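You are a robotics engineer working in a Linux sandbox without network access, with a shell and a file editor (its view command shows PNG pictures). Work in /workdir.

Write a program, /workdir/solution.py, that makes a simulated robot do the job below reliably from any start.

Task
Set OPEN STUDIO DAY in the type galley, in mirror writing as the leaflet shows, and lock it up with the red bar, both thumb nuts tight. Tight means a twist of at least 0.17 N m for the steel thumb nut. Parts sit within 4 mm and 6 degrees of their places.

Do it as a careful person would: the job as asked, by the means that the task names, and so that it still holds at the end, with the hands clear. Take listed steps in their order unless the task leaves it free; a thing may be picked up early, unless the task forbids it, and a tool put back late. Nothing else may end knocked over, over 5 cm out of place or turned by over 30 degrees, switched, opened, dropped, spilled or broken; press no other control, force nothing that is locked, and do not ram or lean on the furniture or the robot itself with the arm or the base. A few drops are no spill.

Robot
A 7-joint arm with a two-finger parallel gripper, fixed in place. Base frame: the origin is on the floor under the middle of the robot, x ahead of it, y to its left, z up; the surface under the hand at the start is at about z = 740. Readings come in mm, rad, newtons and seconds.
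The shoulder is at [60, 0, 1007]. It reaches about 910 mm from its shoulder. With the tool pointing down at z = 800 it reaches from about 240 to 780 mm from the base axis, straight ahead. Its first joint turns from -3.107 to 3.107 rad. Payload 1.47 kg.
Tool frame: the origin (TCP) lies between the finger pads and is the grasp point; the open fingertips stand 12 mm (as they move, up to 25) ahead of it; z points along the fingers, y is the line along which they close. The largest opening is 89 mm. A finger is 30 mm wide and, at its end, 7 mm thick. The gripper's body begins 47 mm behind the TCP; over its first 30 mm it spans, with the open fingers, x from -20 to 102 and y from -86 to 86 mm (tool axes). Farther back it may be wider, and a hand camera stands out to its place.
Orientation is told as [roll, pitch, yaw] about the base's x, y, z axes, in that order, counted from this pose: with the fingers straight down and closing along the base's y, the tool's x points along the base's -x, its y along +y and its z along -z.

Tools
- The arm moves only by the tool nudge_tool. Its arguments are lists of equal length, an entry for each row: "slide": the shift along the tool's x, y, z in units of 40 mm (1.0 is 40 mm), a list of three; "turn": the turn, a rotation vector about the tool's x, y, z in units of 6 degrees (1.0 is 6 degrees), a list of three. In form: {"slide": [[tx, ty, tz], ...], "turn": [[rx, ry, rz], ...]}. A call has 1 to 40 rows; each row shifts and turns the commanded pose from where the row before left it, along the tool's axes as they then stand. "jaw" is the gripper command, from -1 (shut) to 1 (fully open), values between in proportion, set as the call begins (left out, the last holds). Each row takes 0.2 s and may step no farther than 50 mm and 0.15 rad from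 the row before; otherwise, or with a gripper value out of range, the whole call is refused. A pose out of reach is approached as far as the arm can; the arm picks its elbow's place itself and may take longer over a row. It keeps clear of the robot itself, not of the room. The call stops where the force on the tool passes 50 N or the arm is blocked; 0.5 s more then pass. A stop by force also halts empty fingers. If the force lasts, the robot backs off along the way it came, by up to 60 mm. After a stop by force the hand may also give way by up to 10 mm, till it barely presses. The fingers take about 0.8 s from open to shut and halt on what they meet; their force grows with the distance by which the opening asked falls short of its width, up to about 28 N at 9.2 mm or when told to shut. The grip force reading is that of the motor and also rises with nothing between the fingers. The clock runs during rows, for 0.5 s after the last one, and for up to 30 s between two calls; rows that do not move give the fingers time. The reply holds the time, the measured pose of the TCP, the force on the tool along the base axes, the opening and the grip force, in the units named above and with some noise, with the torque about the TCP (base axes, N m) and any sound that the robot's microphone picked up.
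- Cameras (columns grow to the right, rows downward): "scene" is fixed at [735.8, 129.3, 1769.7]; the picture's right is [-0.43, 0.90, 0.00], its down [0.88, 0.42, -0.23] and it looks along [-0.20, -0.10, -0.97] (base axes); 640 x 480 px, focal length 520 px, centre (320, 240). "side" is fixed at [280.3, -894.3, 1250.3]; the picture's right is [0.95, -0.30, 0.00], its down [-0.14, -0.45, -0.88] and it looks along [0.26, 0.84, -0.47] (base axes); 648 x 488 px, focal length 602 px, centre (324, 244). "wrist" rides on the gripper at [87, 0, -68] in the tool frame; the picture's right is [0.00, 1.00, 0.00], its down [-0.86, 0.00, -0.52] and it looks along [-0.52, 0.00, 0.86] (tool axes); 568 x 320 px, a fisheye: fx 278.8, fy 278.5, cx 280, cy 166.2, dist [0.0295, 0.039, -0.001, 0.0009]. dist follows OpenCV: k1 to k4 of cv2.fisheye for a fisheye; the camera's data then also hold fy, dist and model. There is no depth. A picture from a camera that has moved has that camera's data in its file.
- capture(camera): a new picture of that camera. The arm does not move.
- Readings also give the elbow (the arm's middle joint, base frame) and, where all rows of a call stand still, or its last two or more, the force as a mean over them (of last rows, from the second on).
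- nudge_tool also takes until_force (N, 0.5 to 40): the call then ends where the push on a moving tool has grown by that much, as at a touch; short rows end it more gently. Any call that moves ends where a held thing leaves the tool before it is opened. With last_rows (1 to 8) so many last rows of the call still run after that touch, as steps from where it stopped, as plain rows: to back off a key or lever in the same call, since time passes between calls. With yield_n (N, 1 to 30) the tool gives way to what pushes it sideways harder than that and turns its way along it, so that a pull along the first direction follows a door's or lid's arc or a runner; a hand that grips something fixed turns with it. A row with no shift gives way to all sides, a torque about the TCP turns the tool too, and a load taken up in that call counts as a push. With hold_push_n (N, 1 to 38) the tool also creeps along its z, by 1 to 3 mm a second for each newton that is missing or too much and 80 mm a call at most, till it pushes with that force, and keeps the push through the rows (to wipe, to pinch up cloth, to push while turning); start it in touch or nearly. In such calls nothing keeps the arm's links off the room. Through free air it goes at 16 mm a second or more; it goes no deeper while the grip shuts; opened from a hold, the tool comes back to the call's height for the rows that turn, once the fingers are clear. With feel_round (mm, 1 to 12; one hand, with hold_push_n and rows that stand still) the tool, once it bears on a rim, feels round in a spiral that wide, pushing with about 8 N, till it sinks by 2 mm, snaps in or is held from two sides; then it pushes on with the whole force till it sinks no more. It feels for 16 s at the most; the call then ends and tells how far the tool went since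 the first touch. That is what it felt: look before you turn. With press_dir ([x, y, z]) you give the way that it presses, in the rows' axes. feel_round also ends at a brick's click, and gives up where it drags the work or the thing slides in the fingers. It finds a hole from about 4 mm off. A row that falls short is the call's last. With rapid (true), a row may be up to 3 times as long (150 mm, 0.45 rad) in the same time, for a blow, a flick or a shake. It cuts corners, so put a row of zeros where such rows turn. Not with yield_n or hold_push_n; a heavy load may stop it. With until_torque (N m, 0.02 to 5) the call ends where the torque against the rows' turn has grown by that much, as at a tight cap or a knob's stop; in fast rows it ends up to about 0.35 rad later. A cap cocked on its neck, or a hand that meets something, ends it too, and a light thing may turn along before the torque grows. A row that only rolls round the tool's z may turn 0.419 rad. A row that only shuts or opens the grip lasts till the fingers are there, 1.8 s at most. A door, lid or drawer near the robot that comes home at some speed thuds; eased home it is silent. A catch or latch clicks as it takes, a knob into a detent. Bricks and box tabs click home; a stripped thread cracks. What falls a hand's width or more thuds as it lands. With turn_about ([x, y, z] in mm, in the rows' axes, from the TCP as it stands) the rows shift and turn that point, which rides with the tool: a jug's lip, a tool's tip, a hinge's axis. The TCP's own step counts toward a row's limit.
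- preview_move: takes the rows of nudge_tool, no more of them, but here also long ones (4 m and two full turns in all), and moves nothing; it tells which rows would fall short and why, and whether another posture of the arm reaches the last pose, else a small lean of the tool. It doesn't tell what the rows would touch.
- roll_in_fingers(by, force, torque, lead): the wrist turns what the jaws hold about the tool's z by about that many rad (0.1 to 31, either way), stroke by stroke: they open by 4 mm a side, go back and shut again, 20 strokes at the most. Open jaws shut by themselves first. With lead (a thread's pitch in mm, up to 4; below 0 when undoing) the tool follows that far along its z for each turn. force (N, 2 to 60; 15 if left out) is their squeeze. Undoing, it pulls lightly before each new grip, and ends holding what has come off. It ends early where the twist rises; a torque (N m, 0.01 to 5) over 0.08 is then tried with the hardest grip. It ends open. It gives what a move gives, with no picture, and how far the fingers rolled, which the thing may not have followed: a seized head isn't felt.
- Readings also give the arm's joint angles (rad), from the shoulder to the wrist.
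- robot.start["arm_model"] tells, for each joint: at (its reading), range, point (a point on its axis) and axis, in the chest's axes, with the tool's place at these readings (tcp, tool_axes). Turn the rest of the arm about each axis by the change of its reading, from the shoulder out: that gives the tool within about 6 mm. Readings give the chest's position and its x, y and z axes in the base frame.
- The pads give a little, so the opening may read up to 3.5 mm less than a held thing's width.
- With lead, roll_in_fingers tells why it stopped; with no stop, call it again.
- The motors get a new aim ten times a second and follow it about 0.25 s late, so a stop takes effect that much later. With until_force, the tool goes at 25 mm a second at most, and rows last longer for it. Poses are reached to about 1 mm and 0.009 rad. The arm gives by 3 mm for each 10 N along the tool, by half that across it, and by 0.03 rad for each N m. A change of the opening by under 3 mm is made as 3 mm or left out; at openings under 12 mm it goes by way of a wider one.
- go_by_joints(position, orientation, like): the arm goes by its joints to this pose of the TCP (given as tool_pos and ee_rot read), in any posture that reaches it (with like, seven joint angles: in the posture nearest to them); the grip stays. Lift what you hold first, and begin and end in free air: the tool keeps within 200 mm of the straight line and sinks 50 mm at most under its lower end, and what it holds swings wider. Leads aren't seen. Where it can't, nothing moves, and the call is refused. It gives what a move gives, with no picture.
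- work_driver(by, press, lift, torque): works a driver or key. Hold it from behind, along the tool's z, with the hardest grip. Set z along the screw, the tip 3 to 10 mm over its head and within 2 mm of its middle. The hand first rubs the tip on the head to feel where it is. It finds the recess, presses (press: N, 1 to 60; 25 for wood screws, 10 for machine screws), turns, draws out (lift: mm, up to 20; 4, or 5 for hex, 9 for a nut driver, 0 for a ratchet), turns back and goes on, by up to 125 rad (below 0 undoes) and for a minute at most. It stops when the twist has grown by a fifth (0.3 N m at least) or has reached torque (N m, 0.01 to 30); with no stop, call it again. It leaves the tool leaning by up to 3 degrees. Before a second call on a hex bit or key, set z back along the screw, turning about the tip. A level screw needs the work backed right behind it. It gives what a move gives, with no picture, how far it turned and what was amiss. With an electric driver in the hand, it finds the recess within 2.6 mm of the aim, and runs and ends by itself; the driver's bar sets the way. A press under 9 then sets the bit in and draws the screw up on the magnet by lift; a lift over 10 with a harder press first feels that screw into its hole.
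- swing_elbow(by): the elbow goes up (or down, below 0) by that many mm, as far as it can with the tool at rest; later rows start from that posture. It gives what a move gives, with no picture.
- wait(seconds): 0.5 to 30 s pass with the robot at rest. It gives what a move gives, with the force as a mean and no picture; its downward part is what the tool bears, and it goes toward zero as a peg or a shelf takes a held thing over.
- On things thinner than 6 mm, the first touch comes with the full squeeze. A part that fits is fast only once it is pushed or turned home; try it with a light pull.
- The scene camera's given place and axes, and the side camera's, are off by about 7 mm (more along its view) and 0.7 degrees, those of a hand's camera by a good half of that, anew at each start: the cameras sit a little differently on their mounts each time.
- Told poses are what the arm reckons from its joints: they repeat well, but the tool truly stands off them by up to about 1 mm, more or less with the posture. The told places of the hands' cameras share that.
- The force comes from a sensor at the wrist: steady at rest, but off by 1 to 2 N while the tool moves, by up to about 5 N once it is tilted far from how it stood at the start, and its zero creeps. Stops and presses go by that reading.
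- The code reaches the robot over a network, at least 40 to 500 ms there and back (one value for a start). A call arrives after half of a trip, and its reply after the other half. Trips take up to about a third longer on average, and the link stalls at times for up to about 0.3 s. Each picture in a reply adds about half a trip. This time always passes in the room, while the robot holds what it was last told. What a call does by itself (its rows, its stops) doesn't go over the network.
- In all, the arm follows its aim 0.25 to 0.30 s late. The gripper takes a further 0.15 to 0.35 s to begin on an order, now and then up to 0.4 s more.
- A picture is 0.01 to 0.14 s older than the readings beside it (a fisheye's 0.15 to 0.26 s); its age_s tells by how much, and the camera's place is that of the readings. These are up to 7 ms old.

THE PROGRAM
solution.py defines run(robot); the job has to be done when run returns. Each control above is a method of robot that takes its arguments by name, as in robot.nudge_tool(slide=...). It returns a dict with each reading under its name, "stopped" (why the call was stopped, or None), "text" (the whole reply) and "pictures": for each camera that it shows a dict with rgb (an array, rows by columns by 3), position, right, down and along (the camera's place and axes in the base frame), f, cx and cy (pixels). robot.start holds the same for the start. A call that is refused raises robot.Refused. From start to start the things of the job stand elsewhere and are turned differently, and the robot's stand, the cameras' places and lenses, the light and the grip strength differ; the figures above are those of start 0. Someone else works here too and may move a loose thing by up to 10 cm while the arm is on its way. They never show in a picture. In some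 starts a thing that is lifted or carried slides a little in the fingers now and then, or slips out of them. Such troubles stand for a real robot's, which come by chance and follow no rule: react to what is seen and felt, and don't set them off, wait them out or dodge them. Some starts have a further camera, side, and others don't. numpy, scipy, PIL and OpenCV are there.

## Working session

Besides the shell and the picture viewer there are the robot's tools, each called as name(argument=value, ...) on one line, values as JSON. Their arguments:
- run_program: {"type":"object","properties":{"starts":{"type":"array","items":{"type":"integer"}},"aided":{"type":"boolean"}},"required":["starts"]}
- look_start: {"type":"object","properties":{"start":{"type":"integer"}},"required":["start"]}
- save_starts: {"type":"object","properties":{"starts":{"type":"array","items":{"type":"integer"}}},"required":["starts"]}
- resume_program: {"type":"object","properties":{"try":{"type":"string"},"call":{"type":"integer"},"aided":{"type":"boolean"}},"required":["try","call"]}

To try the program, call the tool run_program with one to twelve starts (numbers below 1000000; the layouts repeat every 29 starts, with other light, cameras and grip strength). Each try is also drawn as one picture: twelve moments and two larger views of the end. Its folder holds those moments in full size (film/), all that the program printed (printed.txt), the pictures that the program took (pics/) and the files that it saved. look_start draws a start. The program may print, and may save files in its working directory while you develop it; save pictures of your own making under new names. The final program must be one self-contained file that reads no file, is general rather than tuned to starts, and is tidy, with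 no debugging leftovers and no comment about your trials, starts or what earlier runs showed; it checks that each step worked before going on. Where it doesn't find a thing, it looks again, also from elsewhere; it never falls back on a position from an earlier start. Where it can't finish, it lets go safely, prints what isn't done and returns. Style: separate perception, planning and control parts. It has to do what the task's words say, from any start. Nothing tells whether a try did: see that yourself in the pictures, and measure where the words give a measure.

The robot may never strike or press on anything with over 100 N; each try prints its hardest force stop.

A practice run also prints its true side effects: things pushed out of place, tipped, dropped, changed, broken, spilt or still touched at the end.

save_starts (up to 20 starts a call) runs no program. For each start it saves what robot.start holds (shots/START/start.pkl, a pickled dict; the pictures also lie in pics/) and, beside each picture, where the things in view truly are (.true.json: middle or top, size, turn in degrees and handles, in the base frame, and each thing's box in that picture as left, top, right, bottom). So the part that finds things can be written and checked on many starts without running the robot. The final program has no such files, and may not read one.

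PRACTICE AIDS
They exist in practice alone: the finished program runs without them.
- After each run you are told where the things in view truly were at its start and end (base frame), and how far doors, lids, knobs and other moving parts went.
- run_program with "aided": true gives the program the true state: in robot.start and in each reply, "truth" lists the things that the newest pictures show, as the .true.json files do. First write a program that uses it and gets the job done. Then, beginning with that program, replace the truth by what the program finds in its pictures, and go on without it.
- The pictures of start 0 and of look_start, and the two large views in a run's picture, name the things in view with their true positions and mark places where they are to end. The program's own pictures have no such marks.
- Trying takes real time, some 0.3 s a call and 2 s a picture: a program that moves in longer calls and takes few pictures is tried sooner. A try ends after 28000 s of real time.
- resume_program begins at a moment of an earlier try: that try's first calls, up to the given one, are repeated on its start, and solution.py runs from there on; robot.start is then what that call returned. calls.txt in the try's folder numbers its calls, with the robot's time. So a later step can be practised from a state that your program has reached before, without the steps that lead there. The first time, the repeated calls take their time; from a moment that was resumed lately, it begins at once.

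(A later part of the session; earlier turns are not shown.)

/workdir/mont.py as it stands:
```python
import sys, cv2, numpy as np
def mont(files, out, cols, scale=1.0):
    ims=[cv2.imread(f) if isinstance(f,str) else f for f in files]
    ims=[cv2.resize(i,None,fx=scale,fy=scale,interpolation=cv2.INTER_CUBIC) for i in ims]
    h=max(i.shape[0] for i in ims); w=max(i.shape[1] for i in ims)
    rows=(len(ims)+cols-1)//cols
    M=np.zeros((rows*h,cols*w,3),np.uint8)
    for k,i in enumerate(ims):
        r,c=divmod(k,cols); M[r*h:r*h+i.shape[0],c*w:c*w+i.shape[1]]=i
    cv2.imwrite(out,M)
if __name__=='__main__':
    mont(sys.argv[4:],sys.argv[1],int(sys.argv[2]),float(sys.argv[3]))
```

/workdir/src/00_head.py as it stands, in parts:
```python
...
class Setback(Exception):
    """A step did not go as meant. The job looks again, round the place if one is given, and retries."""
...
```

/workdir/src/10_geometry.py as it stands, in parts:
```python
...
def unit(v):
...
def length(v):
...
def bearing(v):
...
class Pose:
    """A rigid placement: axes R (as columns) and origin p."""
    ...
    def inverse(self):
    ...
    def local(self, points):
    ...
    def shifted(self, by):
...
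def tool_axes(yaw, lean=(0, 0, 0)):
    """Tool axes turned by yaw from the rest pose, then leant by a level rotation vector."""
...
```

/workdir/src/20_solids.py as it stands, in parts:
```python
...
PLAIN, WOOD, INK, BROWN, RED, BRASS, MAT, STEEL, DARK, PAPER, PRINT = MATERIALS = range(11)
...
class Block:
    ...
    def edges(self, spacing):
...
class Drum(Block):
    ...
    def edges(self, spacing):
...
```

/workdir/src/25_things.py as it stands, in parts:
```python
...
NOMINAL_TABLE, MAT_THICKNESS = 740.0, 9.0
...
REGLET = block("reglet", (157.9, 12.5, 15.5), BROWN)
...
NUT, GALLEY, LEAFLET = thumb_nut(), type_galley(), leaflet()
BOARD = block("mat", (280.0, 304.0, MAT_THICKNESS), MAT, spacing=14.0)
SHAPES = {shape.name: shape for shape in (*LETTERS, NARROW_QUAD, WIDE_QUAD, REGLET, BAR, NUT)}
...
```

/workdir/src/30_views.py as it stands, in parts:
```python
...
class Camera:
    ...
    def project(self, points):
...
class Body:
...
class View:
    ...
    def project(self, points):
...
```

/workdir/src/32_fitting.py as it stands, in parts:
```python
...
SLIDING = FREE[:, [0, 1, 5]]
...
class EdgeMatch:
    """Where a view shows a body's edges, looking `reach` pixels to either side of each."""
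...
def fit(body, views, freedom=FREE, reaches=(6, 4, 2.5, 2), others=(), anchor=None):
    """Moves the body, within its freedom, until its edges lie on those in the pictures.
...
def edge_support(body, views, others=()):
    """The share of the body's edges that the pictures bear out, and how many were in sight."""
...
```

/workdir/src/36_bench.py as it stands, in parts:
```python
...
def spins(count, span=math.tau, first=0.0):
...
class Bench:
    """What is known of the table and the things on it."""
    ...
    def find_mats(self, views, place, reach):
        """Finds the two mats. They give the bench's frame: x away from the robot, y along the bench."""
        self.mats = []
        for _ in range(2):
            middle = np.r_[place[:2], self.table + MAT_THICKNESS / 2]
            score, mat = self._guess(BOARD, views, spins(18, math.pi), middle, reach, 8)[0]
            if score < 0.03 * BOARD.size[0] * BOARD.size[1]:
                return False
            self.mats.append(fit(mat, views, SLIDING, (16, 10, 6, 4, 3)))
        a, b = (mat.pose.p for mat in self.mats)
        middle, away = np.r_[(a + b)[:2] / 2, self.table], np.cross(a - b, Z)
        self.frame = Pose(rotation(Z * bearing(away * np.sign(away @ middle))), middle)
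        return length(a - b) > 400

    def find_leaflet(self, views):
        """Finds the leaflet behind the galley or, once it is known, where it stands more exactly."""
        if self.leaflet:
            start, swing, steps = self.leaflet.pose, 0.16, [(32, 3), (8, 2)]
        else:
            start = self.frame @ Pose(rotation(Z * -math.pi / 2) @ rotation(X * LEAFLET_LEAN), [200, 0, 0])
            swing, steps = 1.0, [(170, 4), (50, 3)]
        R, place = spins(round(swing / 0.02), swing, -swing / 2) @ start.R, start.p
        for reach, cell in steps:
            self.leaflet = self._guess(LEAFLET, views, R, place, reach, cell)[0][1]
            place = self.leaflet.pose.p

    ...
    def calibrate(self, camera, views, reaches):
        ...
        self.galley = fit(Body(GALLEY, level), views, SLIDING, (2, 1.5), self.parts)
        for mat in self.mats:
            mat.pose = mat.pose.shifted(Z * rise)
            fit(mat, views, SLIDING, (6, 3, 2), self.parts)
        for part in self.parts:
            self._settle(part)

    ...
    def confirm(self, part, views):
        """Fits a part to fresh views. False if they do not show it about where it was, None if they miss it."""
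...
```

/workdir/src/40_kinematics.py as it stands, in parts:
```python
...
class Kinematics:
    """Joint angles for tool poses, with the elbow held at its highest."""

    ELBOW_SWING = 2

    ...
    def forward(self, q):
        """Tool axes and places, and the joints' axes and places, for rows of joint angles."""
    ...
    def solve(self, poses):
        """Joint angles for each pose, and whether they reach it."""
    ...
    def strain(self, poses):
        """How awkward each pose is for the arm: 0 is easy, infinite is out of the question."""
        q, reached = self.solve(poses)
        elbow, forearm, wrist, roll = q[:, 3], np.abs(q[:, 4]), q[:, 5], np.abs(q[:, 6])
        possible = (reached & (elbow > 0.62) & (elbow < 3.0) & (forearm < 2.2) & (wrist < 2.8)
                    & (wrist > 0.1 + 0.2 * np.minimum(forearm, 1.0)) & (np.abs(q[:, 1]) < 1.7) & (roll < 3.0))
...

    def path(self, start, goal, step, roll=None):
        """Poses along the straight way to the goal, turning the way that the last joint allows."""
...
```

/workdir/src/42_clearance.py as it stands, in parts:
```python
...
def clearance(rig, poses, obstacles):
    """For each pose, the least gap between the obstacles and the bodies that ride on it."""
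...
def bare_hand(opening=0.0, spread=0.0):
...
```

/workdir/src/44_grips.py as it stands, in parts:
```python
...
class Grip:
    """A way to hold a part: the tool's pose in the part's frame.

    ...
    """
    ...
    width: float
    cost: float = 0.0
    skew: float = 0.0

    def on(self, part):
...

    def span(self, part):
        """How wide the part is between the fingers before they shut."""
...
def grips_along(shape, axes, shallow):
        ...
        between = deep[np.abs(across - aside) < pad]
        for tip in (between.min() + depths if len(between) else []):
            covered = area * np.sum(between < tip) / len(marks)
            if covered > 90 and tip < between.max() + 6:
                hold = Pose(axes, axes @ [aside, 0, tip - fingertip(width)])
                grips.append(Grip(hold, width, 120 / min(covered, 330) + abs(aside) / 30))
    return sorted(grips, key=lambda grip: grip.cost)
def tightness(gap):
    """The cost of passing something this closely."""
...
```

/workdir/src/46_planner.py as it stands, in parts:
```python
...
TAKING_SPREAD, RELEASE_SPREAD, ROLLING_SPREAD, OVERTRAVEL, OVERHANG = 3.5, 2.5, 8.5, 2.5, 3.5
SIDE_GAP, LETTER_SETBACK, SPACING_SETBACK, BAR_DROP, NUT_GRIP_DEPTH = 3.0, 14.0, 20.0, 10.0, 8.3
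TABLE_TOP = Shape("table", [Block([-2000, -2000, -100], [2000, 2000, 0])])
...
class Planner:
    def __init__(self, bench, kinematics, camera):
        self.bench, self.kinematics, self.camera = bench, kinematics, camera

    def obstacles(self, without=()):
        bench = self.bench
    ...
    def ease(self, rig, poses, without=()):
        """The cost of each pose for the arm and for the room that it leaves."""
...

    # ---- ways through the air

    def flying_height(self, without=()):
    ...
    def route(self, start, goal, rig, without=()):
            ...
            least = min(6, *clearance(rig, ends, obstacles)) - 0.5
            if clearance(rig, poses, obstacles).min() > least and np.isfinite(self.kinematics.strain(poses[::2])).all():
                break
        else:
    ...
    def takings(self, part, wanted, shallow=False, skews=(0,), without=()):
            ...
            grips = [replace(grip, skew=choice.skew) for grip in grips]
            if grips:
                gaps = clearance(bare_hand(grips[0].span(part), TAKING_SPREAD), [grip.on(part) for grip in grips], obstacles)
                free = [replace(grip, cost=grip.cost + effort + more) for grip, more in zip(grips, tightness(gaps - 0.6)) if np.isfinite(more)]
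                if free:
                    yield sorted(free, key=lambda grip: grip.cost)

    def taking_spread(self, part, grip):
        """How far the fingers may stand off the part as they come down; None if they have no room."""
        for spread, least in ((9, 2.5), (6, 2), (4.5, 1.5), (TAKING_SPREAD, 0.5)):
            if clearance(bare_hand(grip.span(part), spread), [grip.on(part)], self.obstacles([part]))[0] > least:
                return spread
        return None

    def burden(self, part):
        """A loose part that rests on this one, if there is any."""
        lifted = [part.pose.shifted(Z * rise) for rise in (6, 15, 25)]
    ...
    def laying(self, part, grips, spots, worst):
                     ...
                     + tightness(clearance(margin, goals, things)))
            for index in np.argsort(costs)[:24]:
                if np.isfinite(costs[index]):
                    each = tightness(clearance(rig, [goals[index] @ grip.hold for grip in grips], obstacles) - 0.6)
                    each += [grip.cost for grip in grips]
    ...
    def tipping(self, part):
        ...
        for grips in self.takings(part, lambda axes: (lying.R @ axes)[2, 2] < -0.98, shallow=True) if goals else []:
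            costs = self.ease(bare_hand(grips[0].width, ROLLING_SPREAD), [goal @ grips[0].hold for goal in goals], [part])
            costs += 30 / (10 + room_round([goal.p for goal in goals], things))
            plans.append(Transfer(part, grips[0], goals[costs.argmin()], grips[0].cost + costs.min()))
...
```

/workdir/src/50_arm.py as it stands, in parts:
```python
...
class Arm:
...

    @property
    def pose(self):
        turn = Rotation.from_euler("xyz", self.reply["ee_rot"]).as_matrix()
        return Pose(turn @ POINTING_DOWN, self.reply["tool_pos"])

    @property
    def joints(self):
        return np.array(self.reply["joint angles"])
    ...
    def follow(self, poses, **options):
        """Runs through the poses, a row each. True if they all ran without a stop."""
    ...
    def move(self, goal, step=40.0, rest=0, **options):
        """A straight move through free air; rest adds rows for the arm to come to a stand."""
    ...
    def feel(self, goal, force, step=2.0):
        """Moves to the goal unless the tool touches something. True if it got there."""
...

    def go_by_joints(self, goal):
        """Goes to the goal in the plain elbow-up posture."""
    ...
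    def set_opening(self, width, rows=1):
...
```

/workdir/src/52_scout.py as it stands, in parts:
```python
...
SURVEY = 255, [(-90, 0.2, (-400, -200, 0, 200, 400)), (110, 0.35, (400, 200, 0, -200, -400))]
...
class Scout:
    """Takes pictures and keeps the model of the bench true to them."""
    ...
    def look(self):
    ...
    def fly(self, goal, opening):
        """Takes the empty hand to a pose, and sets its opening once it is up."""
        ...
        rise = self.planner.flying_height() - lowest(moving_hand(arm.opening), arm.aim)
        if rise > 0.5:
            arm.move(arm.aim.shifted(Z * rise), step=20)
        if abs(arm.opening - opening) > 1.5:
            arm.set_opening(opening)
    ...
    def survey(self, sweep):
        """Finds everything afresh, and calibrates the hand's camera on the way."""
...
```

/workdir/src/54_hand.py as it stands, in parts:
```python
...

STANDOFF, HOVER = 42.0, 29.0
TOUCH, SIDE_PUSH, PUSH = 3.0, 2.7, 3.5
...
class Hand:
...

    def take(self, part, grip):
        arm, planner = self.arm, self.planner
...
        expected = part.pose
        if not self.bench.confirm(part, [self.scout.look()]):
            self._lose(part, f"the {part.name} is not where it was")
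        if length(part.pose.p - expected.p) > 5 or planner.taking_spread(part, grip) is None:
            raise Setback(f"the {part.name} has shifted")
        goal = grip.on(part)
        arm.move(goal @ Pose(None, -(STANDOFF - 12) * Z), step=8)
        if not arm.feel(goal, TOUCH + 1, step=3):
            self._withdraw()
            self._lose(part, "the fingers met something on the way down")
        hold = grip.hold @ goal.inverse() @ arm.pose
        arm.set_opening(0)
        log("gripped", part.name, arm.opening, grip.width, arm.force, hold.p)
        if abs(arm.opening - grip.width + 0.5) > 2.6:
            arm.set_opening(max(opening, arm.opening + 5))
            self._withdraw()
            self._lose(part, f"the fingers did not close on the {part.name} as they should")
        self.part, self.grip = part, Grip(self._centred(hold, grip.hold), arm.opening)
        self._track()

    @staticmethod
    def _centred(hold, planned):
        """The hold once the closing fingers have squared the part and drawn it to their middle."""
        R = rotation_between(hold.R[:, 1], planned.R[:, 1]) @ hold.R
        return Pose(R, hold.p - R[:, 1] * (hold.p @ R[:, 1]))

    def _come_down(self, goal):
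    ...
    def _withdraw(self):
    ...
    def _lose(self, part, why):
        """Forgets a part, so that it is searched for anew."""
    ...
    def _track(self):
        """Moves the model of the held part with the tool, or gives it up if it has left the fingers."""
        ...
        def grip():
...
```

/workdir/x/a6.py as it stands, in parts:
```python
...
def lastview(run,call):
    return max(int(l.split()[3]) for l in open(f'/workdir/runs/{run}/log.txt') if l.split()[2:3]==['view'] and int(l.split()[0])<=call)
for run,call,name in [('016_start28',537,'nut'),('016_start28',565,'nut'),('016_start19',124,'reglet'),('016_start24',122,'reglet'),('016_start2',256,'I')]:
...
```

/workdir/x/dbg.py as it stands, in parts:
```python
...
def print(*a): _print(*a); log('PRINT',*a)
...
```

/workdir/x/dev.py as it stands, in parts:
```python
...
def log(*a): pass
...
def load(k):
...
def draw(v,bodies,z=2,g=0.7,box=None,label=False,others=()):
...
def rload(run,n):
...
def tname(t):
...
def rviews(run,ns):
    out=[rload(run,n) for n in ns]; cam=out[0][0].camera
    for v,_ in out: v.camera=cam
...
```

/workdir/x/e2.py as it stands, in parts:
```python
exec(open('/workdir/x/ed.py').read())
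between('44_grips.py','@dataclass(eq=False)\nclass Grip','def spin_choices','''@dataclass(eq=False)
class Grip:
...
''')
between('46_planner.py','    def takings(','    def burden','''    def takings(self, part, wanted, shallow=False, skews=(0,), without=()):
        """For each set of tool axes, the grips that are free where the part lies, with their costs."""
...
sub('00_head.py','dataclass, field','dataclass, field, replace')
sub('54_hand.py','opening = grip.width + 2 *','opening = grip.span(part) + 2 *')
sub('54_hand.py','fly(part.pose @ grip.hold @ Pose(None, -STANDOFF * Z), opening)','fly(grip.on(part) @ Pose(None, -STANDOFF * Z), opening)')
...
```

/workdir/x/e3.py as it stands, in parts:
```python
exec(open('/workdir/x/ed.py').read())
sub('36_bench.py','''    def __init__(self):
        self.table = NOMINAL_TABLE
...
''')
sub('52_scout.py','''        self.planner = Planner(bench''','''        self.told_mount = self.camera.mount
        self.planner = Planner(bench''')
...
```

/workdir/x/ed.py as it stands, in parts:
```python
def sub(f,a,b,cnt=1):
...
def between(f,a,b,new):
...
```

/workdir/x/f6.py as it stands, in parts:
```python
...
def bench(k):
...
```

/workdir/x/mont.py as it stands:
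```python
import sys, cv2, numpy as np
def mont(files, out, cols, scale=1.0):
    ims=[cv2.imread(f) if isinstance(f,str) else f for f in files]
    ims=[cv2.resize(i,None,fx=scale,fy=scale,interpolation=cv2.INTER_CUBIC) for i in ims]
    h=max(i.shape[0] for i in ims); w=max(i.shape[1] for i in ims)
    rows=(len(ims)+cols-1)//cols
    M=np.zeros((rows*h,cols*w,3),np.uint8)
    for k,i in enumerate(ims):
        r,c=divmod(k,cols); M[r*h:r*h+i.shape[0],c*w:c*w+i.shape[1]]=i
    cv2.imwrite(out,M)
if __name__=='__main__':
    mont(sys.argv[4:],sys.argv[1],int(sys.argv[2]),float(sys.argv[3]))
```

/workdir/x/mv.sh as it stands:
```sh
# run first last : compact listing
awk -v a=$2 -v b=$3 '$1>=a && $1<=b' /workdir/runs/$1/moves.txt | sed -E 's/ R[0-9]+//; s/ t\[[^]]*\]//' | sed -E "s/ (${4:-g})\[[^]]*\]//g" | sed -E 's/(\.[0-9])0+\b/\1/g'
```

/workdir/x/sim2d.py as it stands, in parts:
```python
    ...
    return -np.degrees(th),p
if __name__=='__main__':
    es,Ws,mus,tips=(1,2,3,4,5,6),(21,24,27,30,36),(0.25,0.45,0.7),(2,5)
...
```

```bash
cd /workdir && grep -n "PRINT" -B6 runs/023_start46/log.txt | head -30 | cut -c1-200; C=$(grep PRINT runs/023_start46/log.txt | head -1 | cut -d' ' -f1); bash x/mv.sh 023_start46 $((C-7)) $C g | cut -c1-150
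```

```text
94-125 266 confirm N True 0.67 91.50 0.65 998.24 (0.59 0.000)
95-125 266 confirm narrow quad True 0.75 35.50 0.86 1398.79 (0.83 0.008)
96-125 266 set narrow quad [0.124 -21.94 0.000] 0.008
97-125 266 == slot 5 reglet [310.74 67.31 748.26] 1.33
98-129 272 view 30
99-129 272 confirm reglet True 0.90 92.00 0.84 1891.58 (0.64 0.002)
100:132 280 PRINT Setback: the fingers met something on the way down.
--
145-172 376 confirm nut True 0.72 141.00 0.074 1281.60 (0.194 0.21)
146-172 376 confirm O True 0.53 281.00 0.60 4466.74 (0.36 0.027)
147-172 376 confirm reglet True 0.81 327.50 0.56 7861.48 (0.37 0.001)
148-172 376 == slot 5 reglet [310.79 67.15 748.26] 1.34
149-175 386 view 48
150-175 386 confirm reglet True 0.89 92.00 0.82 1897.50 (0.53 0.002)
151:178 394 PRINT Setback: the fingers met something on the way down.
--
153-182 402 view 50
154-184 406 view 51
155-184 406 confirm S True 0.77 113.50 0.65 1924.66 (0.44 0.006)
156-184 406 == slot 5 reglet [310.95 67.08 748.26] 1.41
157-189 415 view 52
158-189 415 confirm reglet True 0.89 92.00 0.81 1903.89 (0.38 0.001)
159:192 422 PRINT Setback: the fingers met something on the way down.
--
162-197 435 untwist [0.29 -0.53 -1.02 2.80 0.24 1.02 -2.20]
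163-201 441 view 55
164-201 441 confirm S True 0.77 114.50 0.64 1957.51 (0.156 0.005)
165-201 441 == slot 5 reglet [310.83 67.07 748.26] 1.36
166-206 450 view 56
167-206 450 confirm reglet True 0.88 92.00 0.81 1898.74 (0.21 0.002)
126 268 nudge [458.1 -85.6 819.2] r[-0.004 -0.021 3.05] f[0.8 0.3 0.1] w20.8 j[-0.48 0.063 0.26 2.44 -0.024 0.66 -0.099] n1 
127 271 nudge [310.1 65.3 815.0] r[-0.002 0.003 -1.59] f[0.8 0.7 0.2] w20.8 j[0.002 -0.47 0.31 2.96 0.24 0.64 -1.46] n12 
128 272 nudge [310.3 65.2 815.0] r[-0.003 0.005 -1.59] f[0.8 0.7 0.0] w20.8 j[0.002 -0.47 0.3 2.96 0.24 0.64 -1.46] n2 
130 274 nudge [310.7 64.2 802.5] r[-0.005 0.005 -1.59] f[0.9 0.4 0.2] w20.8 j[-0.002 -0.41 0.31 2.97 0.24 0.58 -1.46] n2 
131 277 nudge [311.3 64.3 774.2] r[-0.003 0.005 -1.59] f[0.3 0.6 1.2] w20.8 j[-0.014 -0.27 0.33 2.98 0.22 0.43 -1.45] n11 ['stopped in row 11']
132 280 nudge [311.3 64.6 816.5] r[-0.003 0.005 -1.59] f[0.7 0.7 0.0] w20.8 j[0.009 -0.47 0.29 2.96 0.23 0.65 -1.46] n6 
```

```bash
cd /workdir && cat > x/a7.py <<'E'
exec(open('/workdir/x/dev.py').read())
ims=[]
for n in (30,1):
    v,_=rload('023_start46',n); v2,B=rload('023_start46',31); v.camera.mount=v2.camera.mount
    ims.append(draw(v,B.mats+[p for p in B.parts if p.shape is REGLET],z=1.3))
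cv2.imwrite('x/o.jpg',np.hstack(ims))
reg=[p for p in B.parts if p.shape is REGLET and p.pose.p[1]>0][0]
for m in B.mats: print(m.pose.p,bearing(m.pose.R[:,0]),m.pose.local(reg.pose.p))
E
python x/a7.py
```

```text
Traceback (most recent call last):
  File "/workdir/x/a7.py", line 7, in <module>
    reg=[p for p in B.parts if p.shape is REGLET and p.pose.p[1]>0][0]
        ~~~~~~~~~~~~~~~~~~~~~~~~~~~~~~~~~~~~~~~~~~~~~~~~~~~~~~~~~~~^^^
IndexError: list index out of range
```

View /workdir/x/o.jpg

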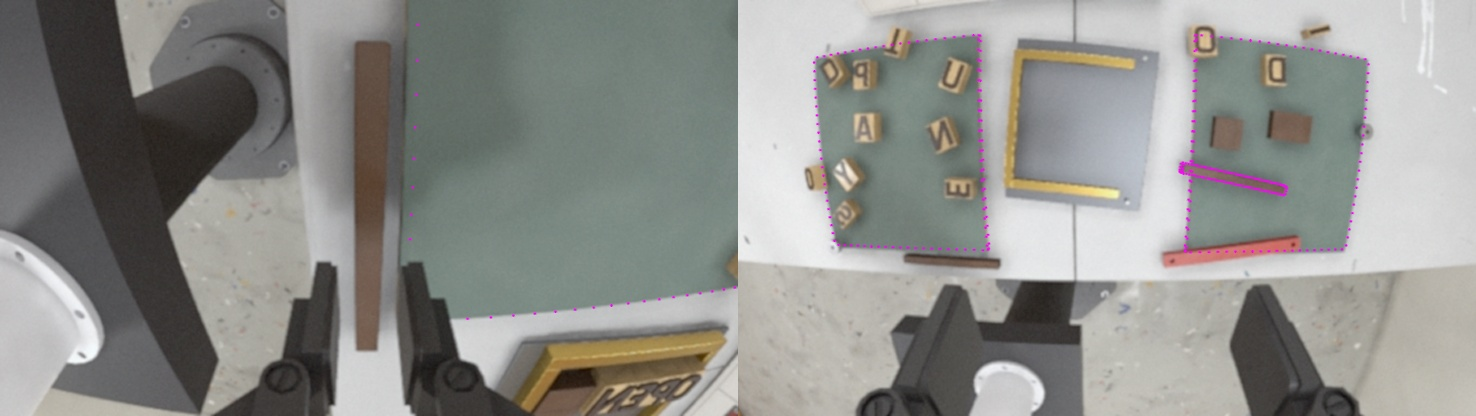

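save_starts(starts=[41,46])

```text
shots/41: start.pkl, pics/000_scene.true.json, pics/000_wrist.true.json, pics/000_side.true.json
shots/46: start.pkl, pics/000_scene.true.json, pics/000_wrist.true.json, pics/000_side.true.json
```

```bash
cd /workdir && sed -n '1,/^def align_with_fingers/p' src/32_fitting.py | head -125; sed -n '75,153p' src/30_views.py | grep -n "def \|class "
```

```text
# =============================================================================
# Perception: fitting a model's edges to pictures
# =============================================================================

FREE = np.eye(6)
SLIDING = FREE[:, [0, 1, 5]]


def visible_edges(view, body, others=()):
    """The body's edge samples that the view should show."""
    edges, eye = body.shape.edges, body.pose.local(view.pose.p)
    back = unit(eye - edges["point"])
    edges = edges[np.minimum(dot(back, edges["face"]), dot(back, edges["other"])) > edges["margin"]]
    if body.name != "finger marks":
        edges = edges[view.shows(body.pose(edges["point"]))]
    ray = body.pose(edges["point"]) - view.pose.p
    distance, ray = np.linalg.norm(ray, axis=1), unit(ray)
    clear = body.shape.trace(eye, ray @ body.pose.R)[0] > distance - 2.0
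    towards = unit(body.pose.p - view.pose.p)
    for other in others:
        aside = length(np.cross(other.pose.p - view.pose.p, towards))
        if other is not body and aside < other.shape.radius + body.shape.radius:
            clear &= other.shape.trace(other.pose.local(view.pose.p), ray @ other.pose.R)[0] > distance - 1.0
    return edges[clear]


class EdgeMatch:
    """Where a view shows a body's edges, looking `reach` pixels to either side of each."""

    def __init__(self, view, body, reach, others=()):
        self.view, self.body, self.reach = view, body, reach
        self.edges = edges = visible_edges(view, body, others)
        if len(edges) == 0:
            return
        uv = view.project(body.pose(edges["point"]))
        along = unit(view.project(body.pose(edges["point"] + 0.1 * edges["along"])) - uv)
        self.outward = along[:, ::-1] * [1, -1]
        offsets = np.arange(-reach - 1.5, reach + 1.6, 0.5)
        line = uv[:, None] + offsets[:, None] * self.outward[:, None]
        profile = (sample(view.colour, line + 0.7 * along[:, None])
                   + sample(view.colour, line - 0.7 * along[:, None])) / 2
        step, offsets = profile[:, :-4] - profile[:, 4:], offsets[2:-2]
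        size = np.linalg.norm(step, axis=2)
        expected = ramp(dot(step, STANDS_OUT[edges["material"]][:, None]) / (size + 1), 0.0, 0.15)
        size *= np.where(STANDS_OUT[edges["material"]].any(1)[:, None], expected, 1)
        contrast = size / (30 + profile.mean((1, 2)))[:, None]
        before, here, after = contrast[:, :-2], contrast[:, 1:-1], contrast[:, 2:]
        merit = np.sqrt(here) * ((here >= before) & (here > after)) / (1 + (offsets[1:-1] / reach) ** 2)
        best = np.arange(len(edges)), merit.argmax(1)
        vertex = (before - after)[best] / np.minimum((before - 2 * here + after)[best], -1e-6)
        self.found = uv + self.outward * (offsets[1:-1][best[1]] + 0.25 * np.clip(vertex, -1, 1))[:, None]
        self.strength = ramp(here[best], 0.04, 0.2) * (merit[best] > 0)

    def misses(self):
        return dot(self.view.project(self.body.pose(self.edges["point"])) - self.found, self.outward)

    def equations(self):
        """Weighted misses, and their slopes for a twist of the body and for one of the camera."""
        camera, points = self.view.pose, self.body.pose(self.edges["point"])
        local = camera.local(points)
        uv = self.view.camera.project(local + 0.01 * np.eye(4)[:, None, 1:])
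        miss = dot(uv[0] - self.found, self.outward)
        slope = dot(uv[1:] - uv[0], self.outward).T / 0.01
        weight = np.sqrt(self.strength * self.edges["weight"] / (1 + (miss / (0.3 * self.reach)) ** 2))
        slope *= weight[:, None]
        in_base = slope @ camera.R.T
        return (miss * weight, np.c_[in_base, np.cross(points - self.body.pose.p, in_base)],
                -np.c_[slope, np.cross(local, slope)])


def match_edges(views, body, reach, others=()):
    matches = [EdgeMatch(view, body, reach, others) for view in views]
    return [match for match in matches if len(match.edges)]


def twisted(pose, twist):
    return pose.turned(twist[3:]).shifted(twist[:3])


def stiffness(radius):
    """A weak pull toward the present pose, so that what the pictures leave open stays put."""
    return np.diag([0.3] * 3 + [0.1 * radius ** 2] * 3)


def fit(body, views, freedom=FREE, reaches=(6, 4, 2.5, 2), others=(), anchor=None):
    """Moves the body, within its freedom, until its edges lie on those in the pictures.

    An anchor is a pose that draws the body back, with the pull's strength along each freedom.
    """
    home, strength = anchor or (body.pose, np.zeros(freedom.shape[1]))
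    for reach in reaches:
        matches = match_edges(views, body, reach, others)
        for _ in range(2 if matches else 0):
            miss, slope, _ = map(np.concatenate, zip(*(match.equations() for match in matches)))
            drift = freedom.T @ np.r_[body.pose.p - home.p, rotation_vector(body.pose.R @ home.R.T)]
            normal = freedom.T @ (slope.T @ slope + stiffness(body.shape.radius)) @ freedom + np.diag(strength)
            pull = freedom.T @ slope.T @ miss + strength * drift
            body.pose = twisted(body.pose, -freedom @ np.linalg.solve(normal, pull))
    return body


def edge_support(body, views, others=()):
    """The share of the body's edges that the pictures bear out, and how many were in sight."""
    matches = match_edges(views, body, 2, others)
    count = sum(match.edges["weight"].sum() for match in matches)
    support = sum(np.sum(match.edges["weight"] * match.strength * np.exp(-(match.misses() / 0.9) ** 2))
                  for match in matches)
    return support / max(count, 1), count


def refit(body, views, freedom, others, starts=((0,) * 6,), anchor=None):
    """The best of the fits from some twists of a body, with the share and number of its edges borne out."""
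    fits = []
    for twist in np.array(starts, float):
        trial = fit(Body(body.shape, twisted(body.pose, twist)), views, freedom, (8, 5, 3, 2), others, anchor)
        support, count = edge_support(trial, views, others)
        fits.append(((support - 0.3) * count - 0.04 * length(trial.pose.p - body.pose.p), trial.pose, support, count))
    return max(fits, key=lambda found: found[0])[1:]


def align_with_fingers(camera, views):
1:    def name(self):
5:    def corners(self):
9:class View:
12:    def __init__(self, camera, picture, tool=None, opening=None):
18:    def pose(self):
21:    def project(self, points):
24:    def render(self, body, margin=0):
35:    def depths(self, bodies, margin):
44:    def hand_depth(self):
47:    def shows(self, points):
54:    def evidence(self, material):
60:    def _weigh(self, material):
```

```bash
cd /workdir && cat > x/a8.py <<'E'
exec(open('/workdir/x/dev.py').read())
for run in sorted(glob.glob('/workdir/runs/023_start*')):
    run=os.path.basename(run); V,B=rviews(run,range(1,13)); V=V[:11]; out=[]
    for m in sorted(B.mats,key=lambda m:B.frame.local(m.pose.p)[1]):
        rows={k:[] for k in range(4)}
        for v in V:
            M=EdgeMatch(v,m,9,B.parts)
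            if not len(M.edges): continue
            ok=(M.strength>0.5)&(M.edges['material']==MAT)&(abs(M.edges['along'][:,2])<0.5)
            for e,f,o in zip(M.edges[ok],M.found[ok],M.outward[ok]):
                p=e['point']; ax=0 if abs(e['along'][1])>0.5 else 1; n=np.eye(3)[ax]*np.sign(p[ax])
                a,b=v.project(m.pose(np.array([p,p+n]))); s=(b-a)@o
                if abs(s)>0.4: rows[2*ax+(p[ax]>0)].append(((f-a)@o/s))
        d=[np.median(rows[k]) if rows[k] else np.nan for k in range(4)]
        out.append('%.1f x %.1f (%s) ang %.0f'%(280+d[0]+d[1],304+d[2]+d[3],' '.join('%.1f'%q for q in d),np.degrees(bearing(B.frame.R.T@m.pose.R[:,0]))))
    print(run[9:],' | '.join(out))
E
python x/a8.py
```

```text
32 277.1 x 306.1 (-1.2 -1.7 7.4 -5.3) ang 91 | 274.9 x 306.4 (4.0 -9.1 4.8 -2.3) ang 90
35 278.2 x 308.2 (-0.3 -1.6 2.0 2.2) ang 89 | 278.9 x 308.0 (1.7 -2.8 -1.3 5.3) ang 89
36 279.7 x 308.0 (-6.6 6.4 8.4 -4.4) ang 89 | 275.1 x 292.1 (-1.7 -3.2 -6.8 -5.1) ang -1
37 287.6 x 299.6 (4.9 2.6 -1.6 -2.8) ang 6 | 286.3 x 294.0 (0.5 5.8 -1.9 -8.1) ang -2
38 281.4 x 312.2 (8.4 -6.9 4.4 3.8) ang 91 | 281.6 x 312.0 (2.7 -1.1 -0.0 8.0) ang 91
39 281.7 x 311.7 (1.6 0.1 3.6 4.0) ang 90 | 280.8 x 311.5 (-3.5 4.3 3.9 3.6) ang 90
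40 277.8 x 306.1 (-3.3 1.1 -4.2 6.3) ang 89 | 277.6 x 305.9 (0.0 -2.5 -7.2 9.1) ang 90
41 290.1 x 287.2 (0.5 9.5 -14.3 -2.5) ang 2 | 279.8 x 315.1 (-4.2 3.9 7.9 3.1) ang 94
42 278.8 x 309.1 (-3.3 2.1 6.4 -1.3) ang 92 | 279.3 x 309.3 (-2.9 2.2 6.4 -1.1) ang 95
43 277.9 x 307.2 (-10.6 8.4 6.2 -3.0) ang 90 | 279.6 x 306.7 (-5.6 5.2 4.0 -1.3) ang 90
44 279.5 x 310.3 (-0.0 -0.5 1.6 4.7) ang 91 | 279.2 x 309.9 (-0.8 -0.1 -1.9 7.8) ang 91
46 275.5 x 306.5 (-5.3 0.8 -5.1 7.6) ang 90 | 277.3 x 307.1 (0.5 -3.2 -3.7 6.8) ang 90
```

```bash
cd /workdir && sed -i 's/out=\[rload(run,n) for n in ns\]; cam=out\[0\]\[0\].camera/out=[rload(run,n) for n in ns]; cam=out[-1][0].camera/' x/dev.py && python x/a8.py; python - <<'E'
import pickle,numpy as np
np.set_printoptions(precision=1,suppress=True)
for k in (0,12,41,17,46):
    s=pickle.load(open(f'/workdir/shots/{k}/start.pkl','rb')); print(k,s['chest position'],np.array(s['arm_model']['point'][0]),s['tool_pos'])
E
```

```text
32 278.5 x 309.2 (-1.1 -0.5 5.2 0.0) ang 91 | 278.7 x 309.0 (-0.3 -1.0 -0.0 5.0) ang 90
35 279.4 x 308.8 (-0.2 -0.4 4.9 -0.1) ang 89 | 279.2 x 309.0 (-0.4 -0.4 0.0 5.0) ang 89
36 279.2 x 309.0 (-0.5 -0.3 5.1 -0.1) ang 89 | 269.9 x nan (0.0 -10.1 -0.0 nan) ang -1
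37 287.1 x 297.4 (4.4 2.7 -2.6 -3.9) ang 6 | 285.3 x 293.8 (-0.0 5.3 -0.2 -10.0) ang -2
38 279.0 x 309.1 (-0.5 -0.6 5.1 0.0) ang 91 | 278.8 x 309.2 (-0.3 -0.9 0.0 5.2) ang 91
39 279.0 x 309.3 (-0.8 -0.2 0.0 5.3) ang 90 | 278.9 x 308.9 (-0.4 -0.7 0.0 4.9) ang 90
40 278.7 x 309.1 (-0.9 -0.5 0.2 4.9) ang 89 | 279.2 x 309.0 (-0.4 -0.4 -0.1 5.1) ang 90
41 286.5 x nan (-0.1 6.6 nan -0.2) ang 2 | 279.2 x 308.9 (-0.5 -0.3 5.0 -0.0) ang 94
42 278.9 x 309.3 (-0.6 -0.5 5.2 0.1) ang 92 | 278.9 x 309.3 (-0.4 -0.7 5.3 -0.0) ang 95
43 279.6 x 308.7 (-0.3 -0.1 4.8 -0.0) ang 90 | 279.9 x 309.6 (-0.1 0.0 5.7 -0.1) ang 90
44 278.7 x 308.6 (-0.8 -0.5 4.7 -0.1) ang 91 | 279.1 x 308.6 (-0.3 -0.6 0.0 4.5) ang 91
46 278.9 x 308.9 (-0.6 -0.5 0.0 4.9) ang 90 | 279.2 x 309.0 (-0.3 -0.5 0.0 5.0) ang 90
0 [0.1, -0.0, 1007.0] [60.  0.  0.] [460.1, -16.5, 1072.3]
12 [0.1, 0.0, 1007.0] [60.  0.  0.] [368.2, -338.6, 1015.8]
41 [0.0, 0.1, 1007.0] [60.  0.  0.] [482.0, -185.5, 1058.5]
17 [0.0, -0.1, 1007.3] [60.  0.  0.] [365.8, 140.6, 1026.3]
46 [0.0, 0.1, 1007.0] [60.  0.  0.] [491.3, 209.4, 979.7]
```

```bash
cd /workdir && cat > x/e4.py <<'E'
exec(open('/workdir/x/ed.py').read())
sub('25_things.py','(280.0, 304.0, MAT_THICKNESS)','(279.4, 309.2, MAT_THICKNESS)')
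sub('36_bench.py','''            self.mats.append(fit(mat, views, SLIDING, (16, 10, 6, 4, 3)))
''','''            self.mats.append(self._fit_mat(mat.pose, views))
''')
sub('36_bench.py','''    def find_leaflet(''','''    def _fit_mat(self, pose, views):
        """A mat is nearly square, so it is fitted both ways round."""
        mats = [fit(Body(BOARD, pose @ Pose(turn)), views, SLIDING, (20, 14, 8, 5, 3, 2), self.parts) for turn in spins(2, math.pi)]
        return max(mats, key=lambda mat: edge_support(mat, views, self.parts)[0])

    def find_leaflet(''')
sub('36_bench.py','''        for mat in self.mats:
            mat.pose = mat.pose.shifted(Z * rise)
            fit(mat, views, SLIDING, (6, 3, 2), self.parts)
''','''        self.mats = [self._fit_mat(mat.pose.shifted(Z * rise), views) for mat in self.mats]
''')
# grips: depth, misgivings, reach at the standoff
sub('44_grips.py','''    cost: float = 0.0
    skew''','''    depth: float = 0.0
    cost: float = 0.0
    skew''')
sub('44_grips.py','''        for tip in (between.min() + depths if len(between) else []):
''','''        for depth in depths if len(between) else []:
            tip = between.min() + depth
''')
sub('44_grips.py','Grip(hold, width, 120','Grip(hold, width, depth, 120')
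sub('46_planner.py','''        self.bench, self.kinematics, self.camera = bench, kinematics, camera
''','''        self.bench, self.kinematics, self.camera = bench, kinematics, camera
        self.failed_takings = []
''')
sub('46_planner.py','''            if grips:
                gaps = clearance(bare_hand(grips[0].span(part), TAKING_SPREAD), [grip.on(part) for grip in grips], obstacles)
                free = [replace(grip, cost=grip.cost + effort + more) for grip, more in zip(grips, tightness(gaps - 0.6)) if np.isfinite(more)]
                if free:
                    yield sorted(free, key=lambda grip: grip.cost)
''','''            if grips:
                poses = [grip.on(part) for grip in grips]
                gaps = clearance(bare_hand(grips[0].span(part), TAKING_SPREAD), poses, obstacles)
                costs = effort + tightness(gaps - 0.6) + [self._misgiving(pose) for pose in poses]
                costs[~self.kinematics.in_range(poses, STANDOFF + 10)] = np.inf
                free = [replace(grip, cost=grip.cost + cost) for grip, cost in zip(grips, costs) if np.isfinite(cost)]
                if free:
                    yield sorted(free, key=lambda grip: grip.cost)

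    def _misgiving(self, pose):
        """The cost of a taking that is like ones which went wrong, and no shallower."""
        likes = [(failed.inverse() @ pose) for failed in self.failed_takings]
        count = sum(length(like.p) < 50 and like.p[2] > -1.2 and min(abs(like.R[1, 1]), like.R[2, 2]) > 0.99 for like in likes)
        return count if count < 2 else np.inf
''')
sub('46_planner.py','SIDE_GAP, LETTER_SETBACK,','STANDOFF, SIDE_GAP, LETTER_SETBACK,')
sub('46_planner.py','= 3.0, 14.0, 20.0, 10.0, 8.3','= 42.0, 3.0, 14.0, 20.0, 10.0, 8.3')
sub('54_hand.py','STANDOFF, HOVER = 42.0, 29.0','HOVER, LEAST_DEPTH = 29.0, 5.0')
sub('46_planner.py','''            if clearance(rig, poses, obstacles).min() > least and np.isfinite(self.kinematics.strain(poses[::2])).all():
''','''            possible = np.isfinite(self.kinematics.strain(poses))
            if clearance(rig, poses, obstacles).min() > least and possible[min(possible.argmax(), 4):].all():
''')
sub('40_kinematics.py','''    def path(self''','''    def in_range(self, poses, rise):
        """Whether the elbow is neither stretched nor folded at each pose, nor somewhat above it."""
        wrists = np.array([pose(self.wrist) for pose in poses])
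        spans = np.linalg.norm(wrists + [[0 * Z], [rise * Z]] - self.shoulder, axis=-1)
        return (spans.min(0) > self.spans[0]) & (spans.max(0) < self.spans[1])

    def path(self''')
E
python x/e4.py; python - <<'E'
exec(open('/workdir/x/dev.py').read())
st=pickle.load(open('/workdir/shots/41/start.pkl','rb')); K=Kinematics(st)
print(K.limits.T); print(K.tool.local(K.points)); print(K.points-K.shoulder)
for p,yaw in [((651.4,-358.2,858),2.6),((679.5,-370,832),2.81),((680.8,-369.1,829.4),2.83),((672,-368,787),2.83),((310.7,64.2,802.5),-1.59),((311.3,64.3,774.2),-1.59)]:
    P=Pose(tool_axes(yaw),p); q,ok=K.solve([P]); print(p,q,ok,[length(P(K.tool.local(K.points[i]))-K.shoulder) for i in (5,6)])
for e in (0.3,0.4,0.5,0.62,0.7,0.8,1.0,2.8,2.9,3.0,3.1):
    R,p,ax,pts=K.forward(np.array([[0,0.5,0,e,0,1.,0]])); print(e,np.linalg.norm(pts[0]-K.shoulder,axis=1)[4:])
E
```

```text
[[-3.05 -2.02 -3.05 -0.05 -3.05 -1.66 -3.05]
 [ 3.05  2.06  3.05  3.16  3.05  3.11  3.05]]
[[ 421.57  186.22   51.53]
 [ 421.57  186.22   51.53]
 [ 438.42  194.15 -240.87]
 [ 390.44  173.   -244.17]
 [  69.41   30.71 -246.8 ]
 [  69.41   30.71 -246.8 ]
 [  -0.07   -0.05 -149.8 ]]
[[   0.      0.      0.  ]
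 [   0.      0.      0.  ]
 [ -16.8     7.99  292.4 ]
 [  31.21  -13.09  295.7 ]
 [ 352.46 -154.86  298.3 ]
 [ 352.46 -154.86  298.3 ]
 [ 421.97 -185.53  201.3 ]]
(651.4, -358.2, 858) [[-0.55  0.93  0.    0.97  0.    1.25 -0.  ]] [ True] [767.8565126194485, 691.414229823677]
(679.5, -370, 832) [[-0.54  1.27  0.    0.43  0.    1.44 -0.21]] [ True] [799.2745539792505, 722.0074632296004]
(680.8, -369.1, 829.4) [[-0.54  1.24  0.    0.49  0.    1.41 -0.22]] [False] [799.944348291034, 722.7577028981741]
(672, -368, 787) [[-0.54  1.16  0.    0.75  0.    1.23 -0.23]] [ True] [789.3497167525126, 717.5480781207388]
(310.7, 64.2, 802.5) [[ 0.25 -0.4   0.    2.98 -0.    0.56 -1.3 ]] [ True] [315.25784549150774, 264.41670148397463]
(311.3, 64.3, 774.2) [[ 0.25 -0.26  0.    2.99 -0.    0.41 -1.3 ]] [ True] [313.30610342788236, 272.2628446618015]
0.3 [647.98 647.98 757.8 ]
0.4 [648.79 648.79 756.13]
0.5 [647.98 647.98 752.66]
0.62 [644.89 644.89 746.13]
0.7 [641.55 641.55 740.36]
0.8 [635.94 635.94 731.57]
1.0 [620.   620.   708.81]
2.8 [240.29 240.29 272.43]
2.9 [210.75 210.75 244.79]
3.0 [181.02 181.02 219.15]
3.1 [151.35 151.35 196.6 ]
```

```bash
cd /workdir && cat > x/e5.py <<'E'
exec(open('/workdir/x/ed.py').read())
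between('40_kinematics.py','    def in_range','    def path(self','')
sub('40_kinematics.py','ELBOW_SWING = 2','ELBOW_SWING, ELBOW, ELBOW_RANGE = 2, 3, (0.7, 3.02)')
sub('40_kinematics.py','(reached & (elbow > 0.62) & (elbow < 3.0) &','(reached & (elbow == np.clip(elbow, *self.ELBOW_RANGE)) &')
sub('40_kinematics.py','elbow, forearm, wrist, roll = q[:, 3],','elbow, forearm, wrist, roll = q[:, self.ELBOW],')
sub('46_planner.py','''                costs[~self.kinematics.in_range(poses, STANDOFF + 10)] = np.inf
                free = [replace(grip, cost=grip.cost + cost) for grip, cost in zip(grips, costs) if np.isfinite(cost)]
                if free:
''','''                free = [replace(grip, cost=grip.cost + cost) for grip, cost in zip(grips, costs) if np.isfinite(cost)]
                free = free and list(itertools.compress(free, self.in_reach([grip.on(part) for grip in free])))
                if free:
''')
sub('46_planner.py','''    # ---- ways through the air
''','''    def in_reach(self, poses):
        """Whether the arm can come down to each pose, and rise from it again."""
        tried = [*poses, *(pose @ Pose(None, -STANDOFF * Z) for pose in poses), *(pose.shifted(Z * 55) for pose in poses)]
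        return np.isfinite(self.kinematics.strain(tried)).reshape(3, -1).all(0)

    # ---- ways through the air
''')
sub('46_planner.py','''            for index in np.argsort(costs)[:24]:
                if np.isfinite(costs[index]):
''','''            for index in np.argsort(costs)[:24]:
                if np.isfinite(costs[index]) and self.in_reach([ahead[index]])[0]:
''')
sub('46_planner.py','''            costs = self.ease(bare_hand(grips[0].width, ROLLING_SPREAD), [goal @ grips[0].hold for goal in goals], [part])
''','''            poses = [goal @ grips[0].hold for goal in goals]
            costs = self.ease(bare_hand(grips[0].width, ROLLING_SPREAD), poses, [part]) + np.where(self.in_reach(poses), 0, np.inf)
''')
sub('50_arm.py','''    def go_by_joints(''','''    @property
    def cramped(self):
        """Whether the arm is all but stretched or folded."""
        least, most = Kinematics.ELBOW_RANGE
        return not least - 0.05 < self.joints[Kinematics.ELBOW] < most + 0.05

    def go_by_joints(''')
sub('52_scout.py','''        if rise > 0.5:
            arm.move(arm.aim.shifted(Z * rise), step=20)
''','''        if rise > 0.5 and not arm.follow(arm.path(arm.aim.shifted(Z * rise), 20)) and arm.reply["stopped"]:
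            raise Setback("the hand is caught on something")
        if arm.cramped:
            arm.move(arm.aim.shifted(unit((self.bench.frame.p - arm.aim.p) * (X + Y)) * 50 + Z * 10))
''')
between('54_hand.py','    def take(','    @staticmethod','''    def take(self, part, grip):
        arm, planner = self.arm, self.planner
        opening = grip.span(part) + 2 * (planner.taking_spread(part, grip) or TAKING_SPREAD)
        expected = part.pose
        planner.failed_takings.append(grip.on(part))
        self.scout.fly(grip.on(part) @ Pose(None, -STANDOFF * Z), opening)
        if not self.bench.confirm(part, [self.scout.look()]):
            self._lose(part, f"the {part.name} is not where it was")
        if length(part.pose.p - expected.p) > 5 or planner.taking_spread(part, grip) is None:
            raise Setback(f"the {part.name} has shifted")
        goal = grip.on(part)
        arm.move(goal @ Pose(None, -(STANDOFF - 12) * Z), step=8)
        if not arm.feel(goal, TOUCH + 1, step=3):
            log("touched", grip.depth, goal.local(arm.pose.p))
            if grip.depth + goal.local(arm.pose.p)[2] < LEAST_DEPTH:
                self._withdraw()
                self._lose(part, "the fingers met something on the way down")
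            arm.move(goal @ Pose(None, Z * (goal.local(arm.pose.p)[2] - 1)))
        hold = grip.hold @ goal.inverse() @ arm.pose
        arm.set_opening(0)
        log("gripped", part.name, arm.opening, grip.width, arm.force, hold.p)
        if abs(arm.opening - grip.width + 0.5) > 2.6:
            arm.set_opening(max(opening, arm.opening + 5))
            self._withdraw()
            self._lose(part, f"the fingers did not close on the {part.name} as they should")
        planner.failed_takings.clear()
        self.part, self.grip = part, Grip(self._centred(hold, grip.hold), arm.opening)
        self._track()

''')
E
python x/e5.py; cat > x/a4.py <<'E'
# replay the survey of runs offline and compare with truth
exec(open('/workdir/x/dev.py').read())
def replay(run):
    n=int([l for l in open(f'/workdir/runs/{run}/log.txt') if ' view ' in l or 'SURVEY' in l][[('SURVEY' in l) for l in open(f'/workdir/runs/{run}/log.txt') if ' view ' in l or 'SURVEY' in l].index(True)-1].split()[3])
    out=[rload(run,i) for i in range(n-10,n+1)]; V=[v for v,_ in out]; cam=V[0].camera
    for v in V: v.camera=cam
    old=out[0][1]; B=Bench(); B.leaflet=old.leaflet
    assert B.find_mats(V[:1],old.frame.p,400)
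    S=Scout.__new__(Scout); S.bench=B; S.camera=cam; S.told_mount=cam.mount; B.forget=lambda:None
    S.find_bench=lambda:V[0]; S.sweep=lambda *a:V[1:]; S.survey(SURVEY)
    return V,B
if __name__=='__main__':
  for run in sys.argv[1:]:
    t0=time.time(); V,B=replay(run); T={}
    for v in V:
        for t in v.truth or []: T[(t['name'],tuple(t['centre']))]=t
    errs=[]
    for t in T.values():
        nm=tname(t); P=[p for p in B.parts if p.name==nm]
        if P: errs.append((min(length(p.pose.p-t['centre']) for p in P),nm))
    print(run,'table %.2f'%B.table,'mats',[('%.0f'%np.degrees(bearing(B.frame.R.T@m.pose.R[:,0])),'%.2f'%edge_support(m,V,B.parts)[0]) for m in B.mats],'missing',dict(B.missing),'worst',[('%.1f'%e,n) for e,n in sorted(errs)[-2:]],'%.0fs'%(time.time()-t0),flush=True)
E
(python x/a4.py 023_start{32,35,36,37,38,39} > x/o1.txt 2>&1 &  python x/a4.py 023_start{40,41,42,43,44,46} > x/o2.txt 2>&1; wait); cat x/o1.txt x/o2.txt
```

```text
023_start32 table 740.05 mats [('91', '0.85'), ('91', '0.83')] missing {} worst [('1.3', 'I'), ('1.4', 'D')] 81s
023_start35 table 740.68 mats [('89', '0.79'), ('89', '0.86')] missing {} worst [('1.5', 'O'), ('4.3', 'U')] 85s
023_start36 table 740.51 mats [('90', '0.85'), ('90', '0.83')] missing {} worst [('0.9', 'I'), ('0.9', 'P')] 75s
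023_start37 table 740.59 mats [('90', '0.79'), ('90', '0.79')] missing {'P': 1} worst [('0.8', 'A'), ('2.1', 'U')] 74s
023_start38 table 739.61 mats [('-88', '0.87'), ('92', '0.81')] missing {} worst [('1.8', 'O'), ('1.9', 'I')] 76s
023_start39 table 740.27 mats [('90', '0.83'), ('90', '0.84')] missing {'narrow quad': 1} worst [('1.2', 'D'), ('1.2', 'S')] 71s
023_start40 table 740.22 mats [('89', '0.84'), ('90', '0.84')] missing {} worst [('1.1', 'I'), ('1.2', 'O')] 86s
023_start41 table 740.10 mats [('-89', '0.82'), ('88', '0.86')] missing {} worst [('1.8', 'O'), ('2.0', 'P')] 76s
023_start42 table 739.64 mats [('92', '0.82'), ('95', '0.82')] missing {} worst [('1.3', 'reglet'), ('1.3', 'O')] 67s
023_start43 table 740.54 mats [('90', '0.77'), ('90', '0.78')] missing {} worst [('1.0', 'T'), ('1.2', 'O')] 81s
023_start44 table 741.26 mats [('90', '0.78'), ('90', '0.79')] missing {'narrow quad': 1} worst [('1.2', 'O'), ('1.3', 'D')] 74s
023_start46 table 740.52 mats [('90', '0.85'), ('90', '0.71')] missing {'I': 1} worst [('0.6', 'P'), ('1.0', 'O')] 79s
```

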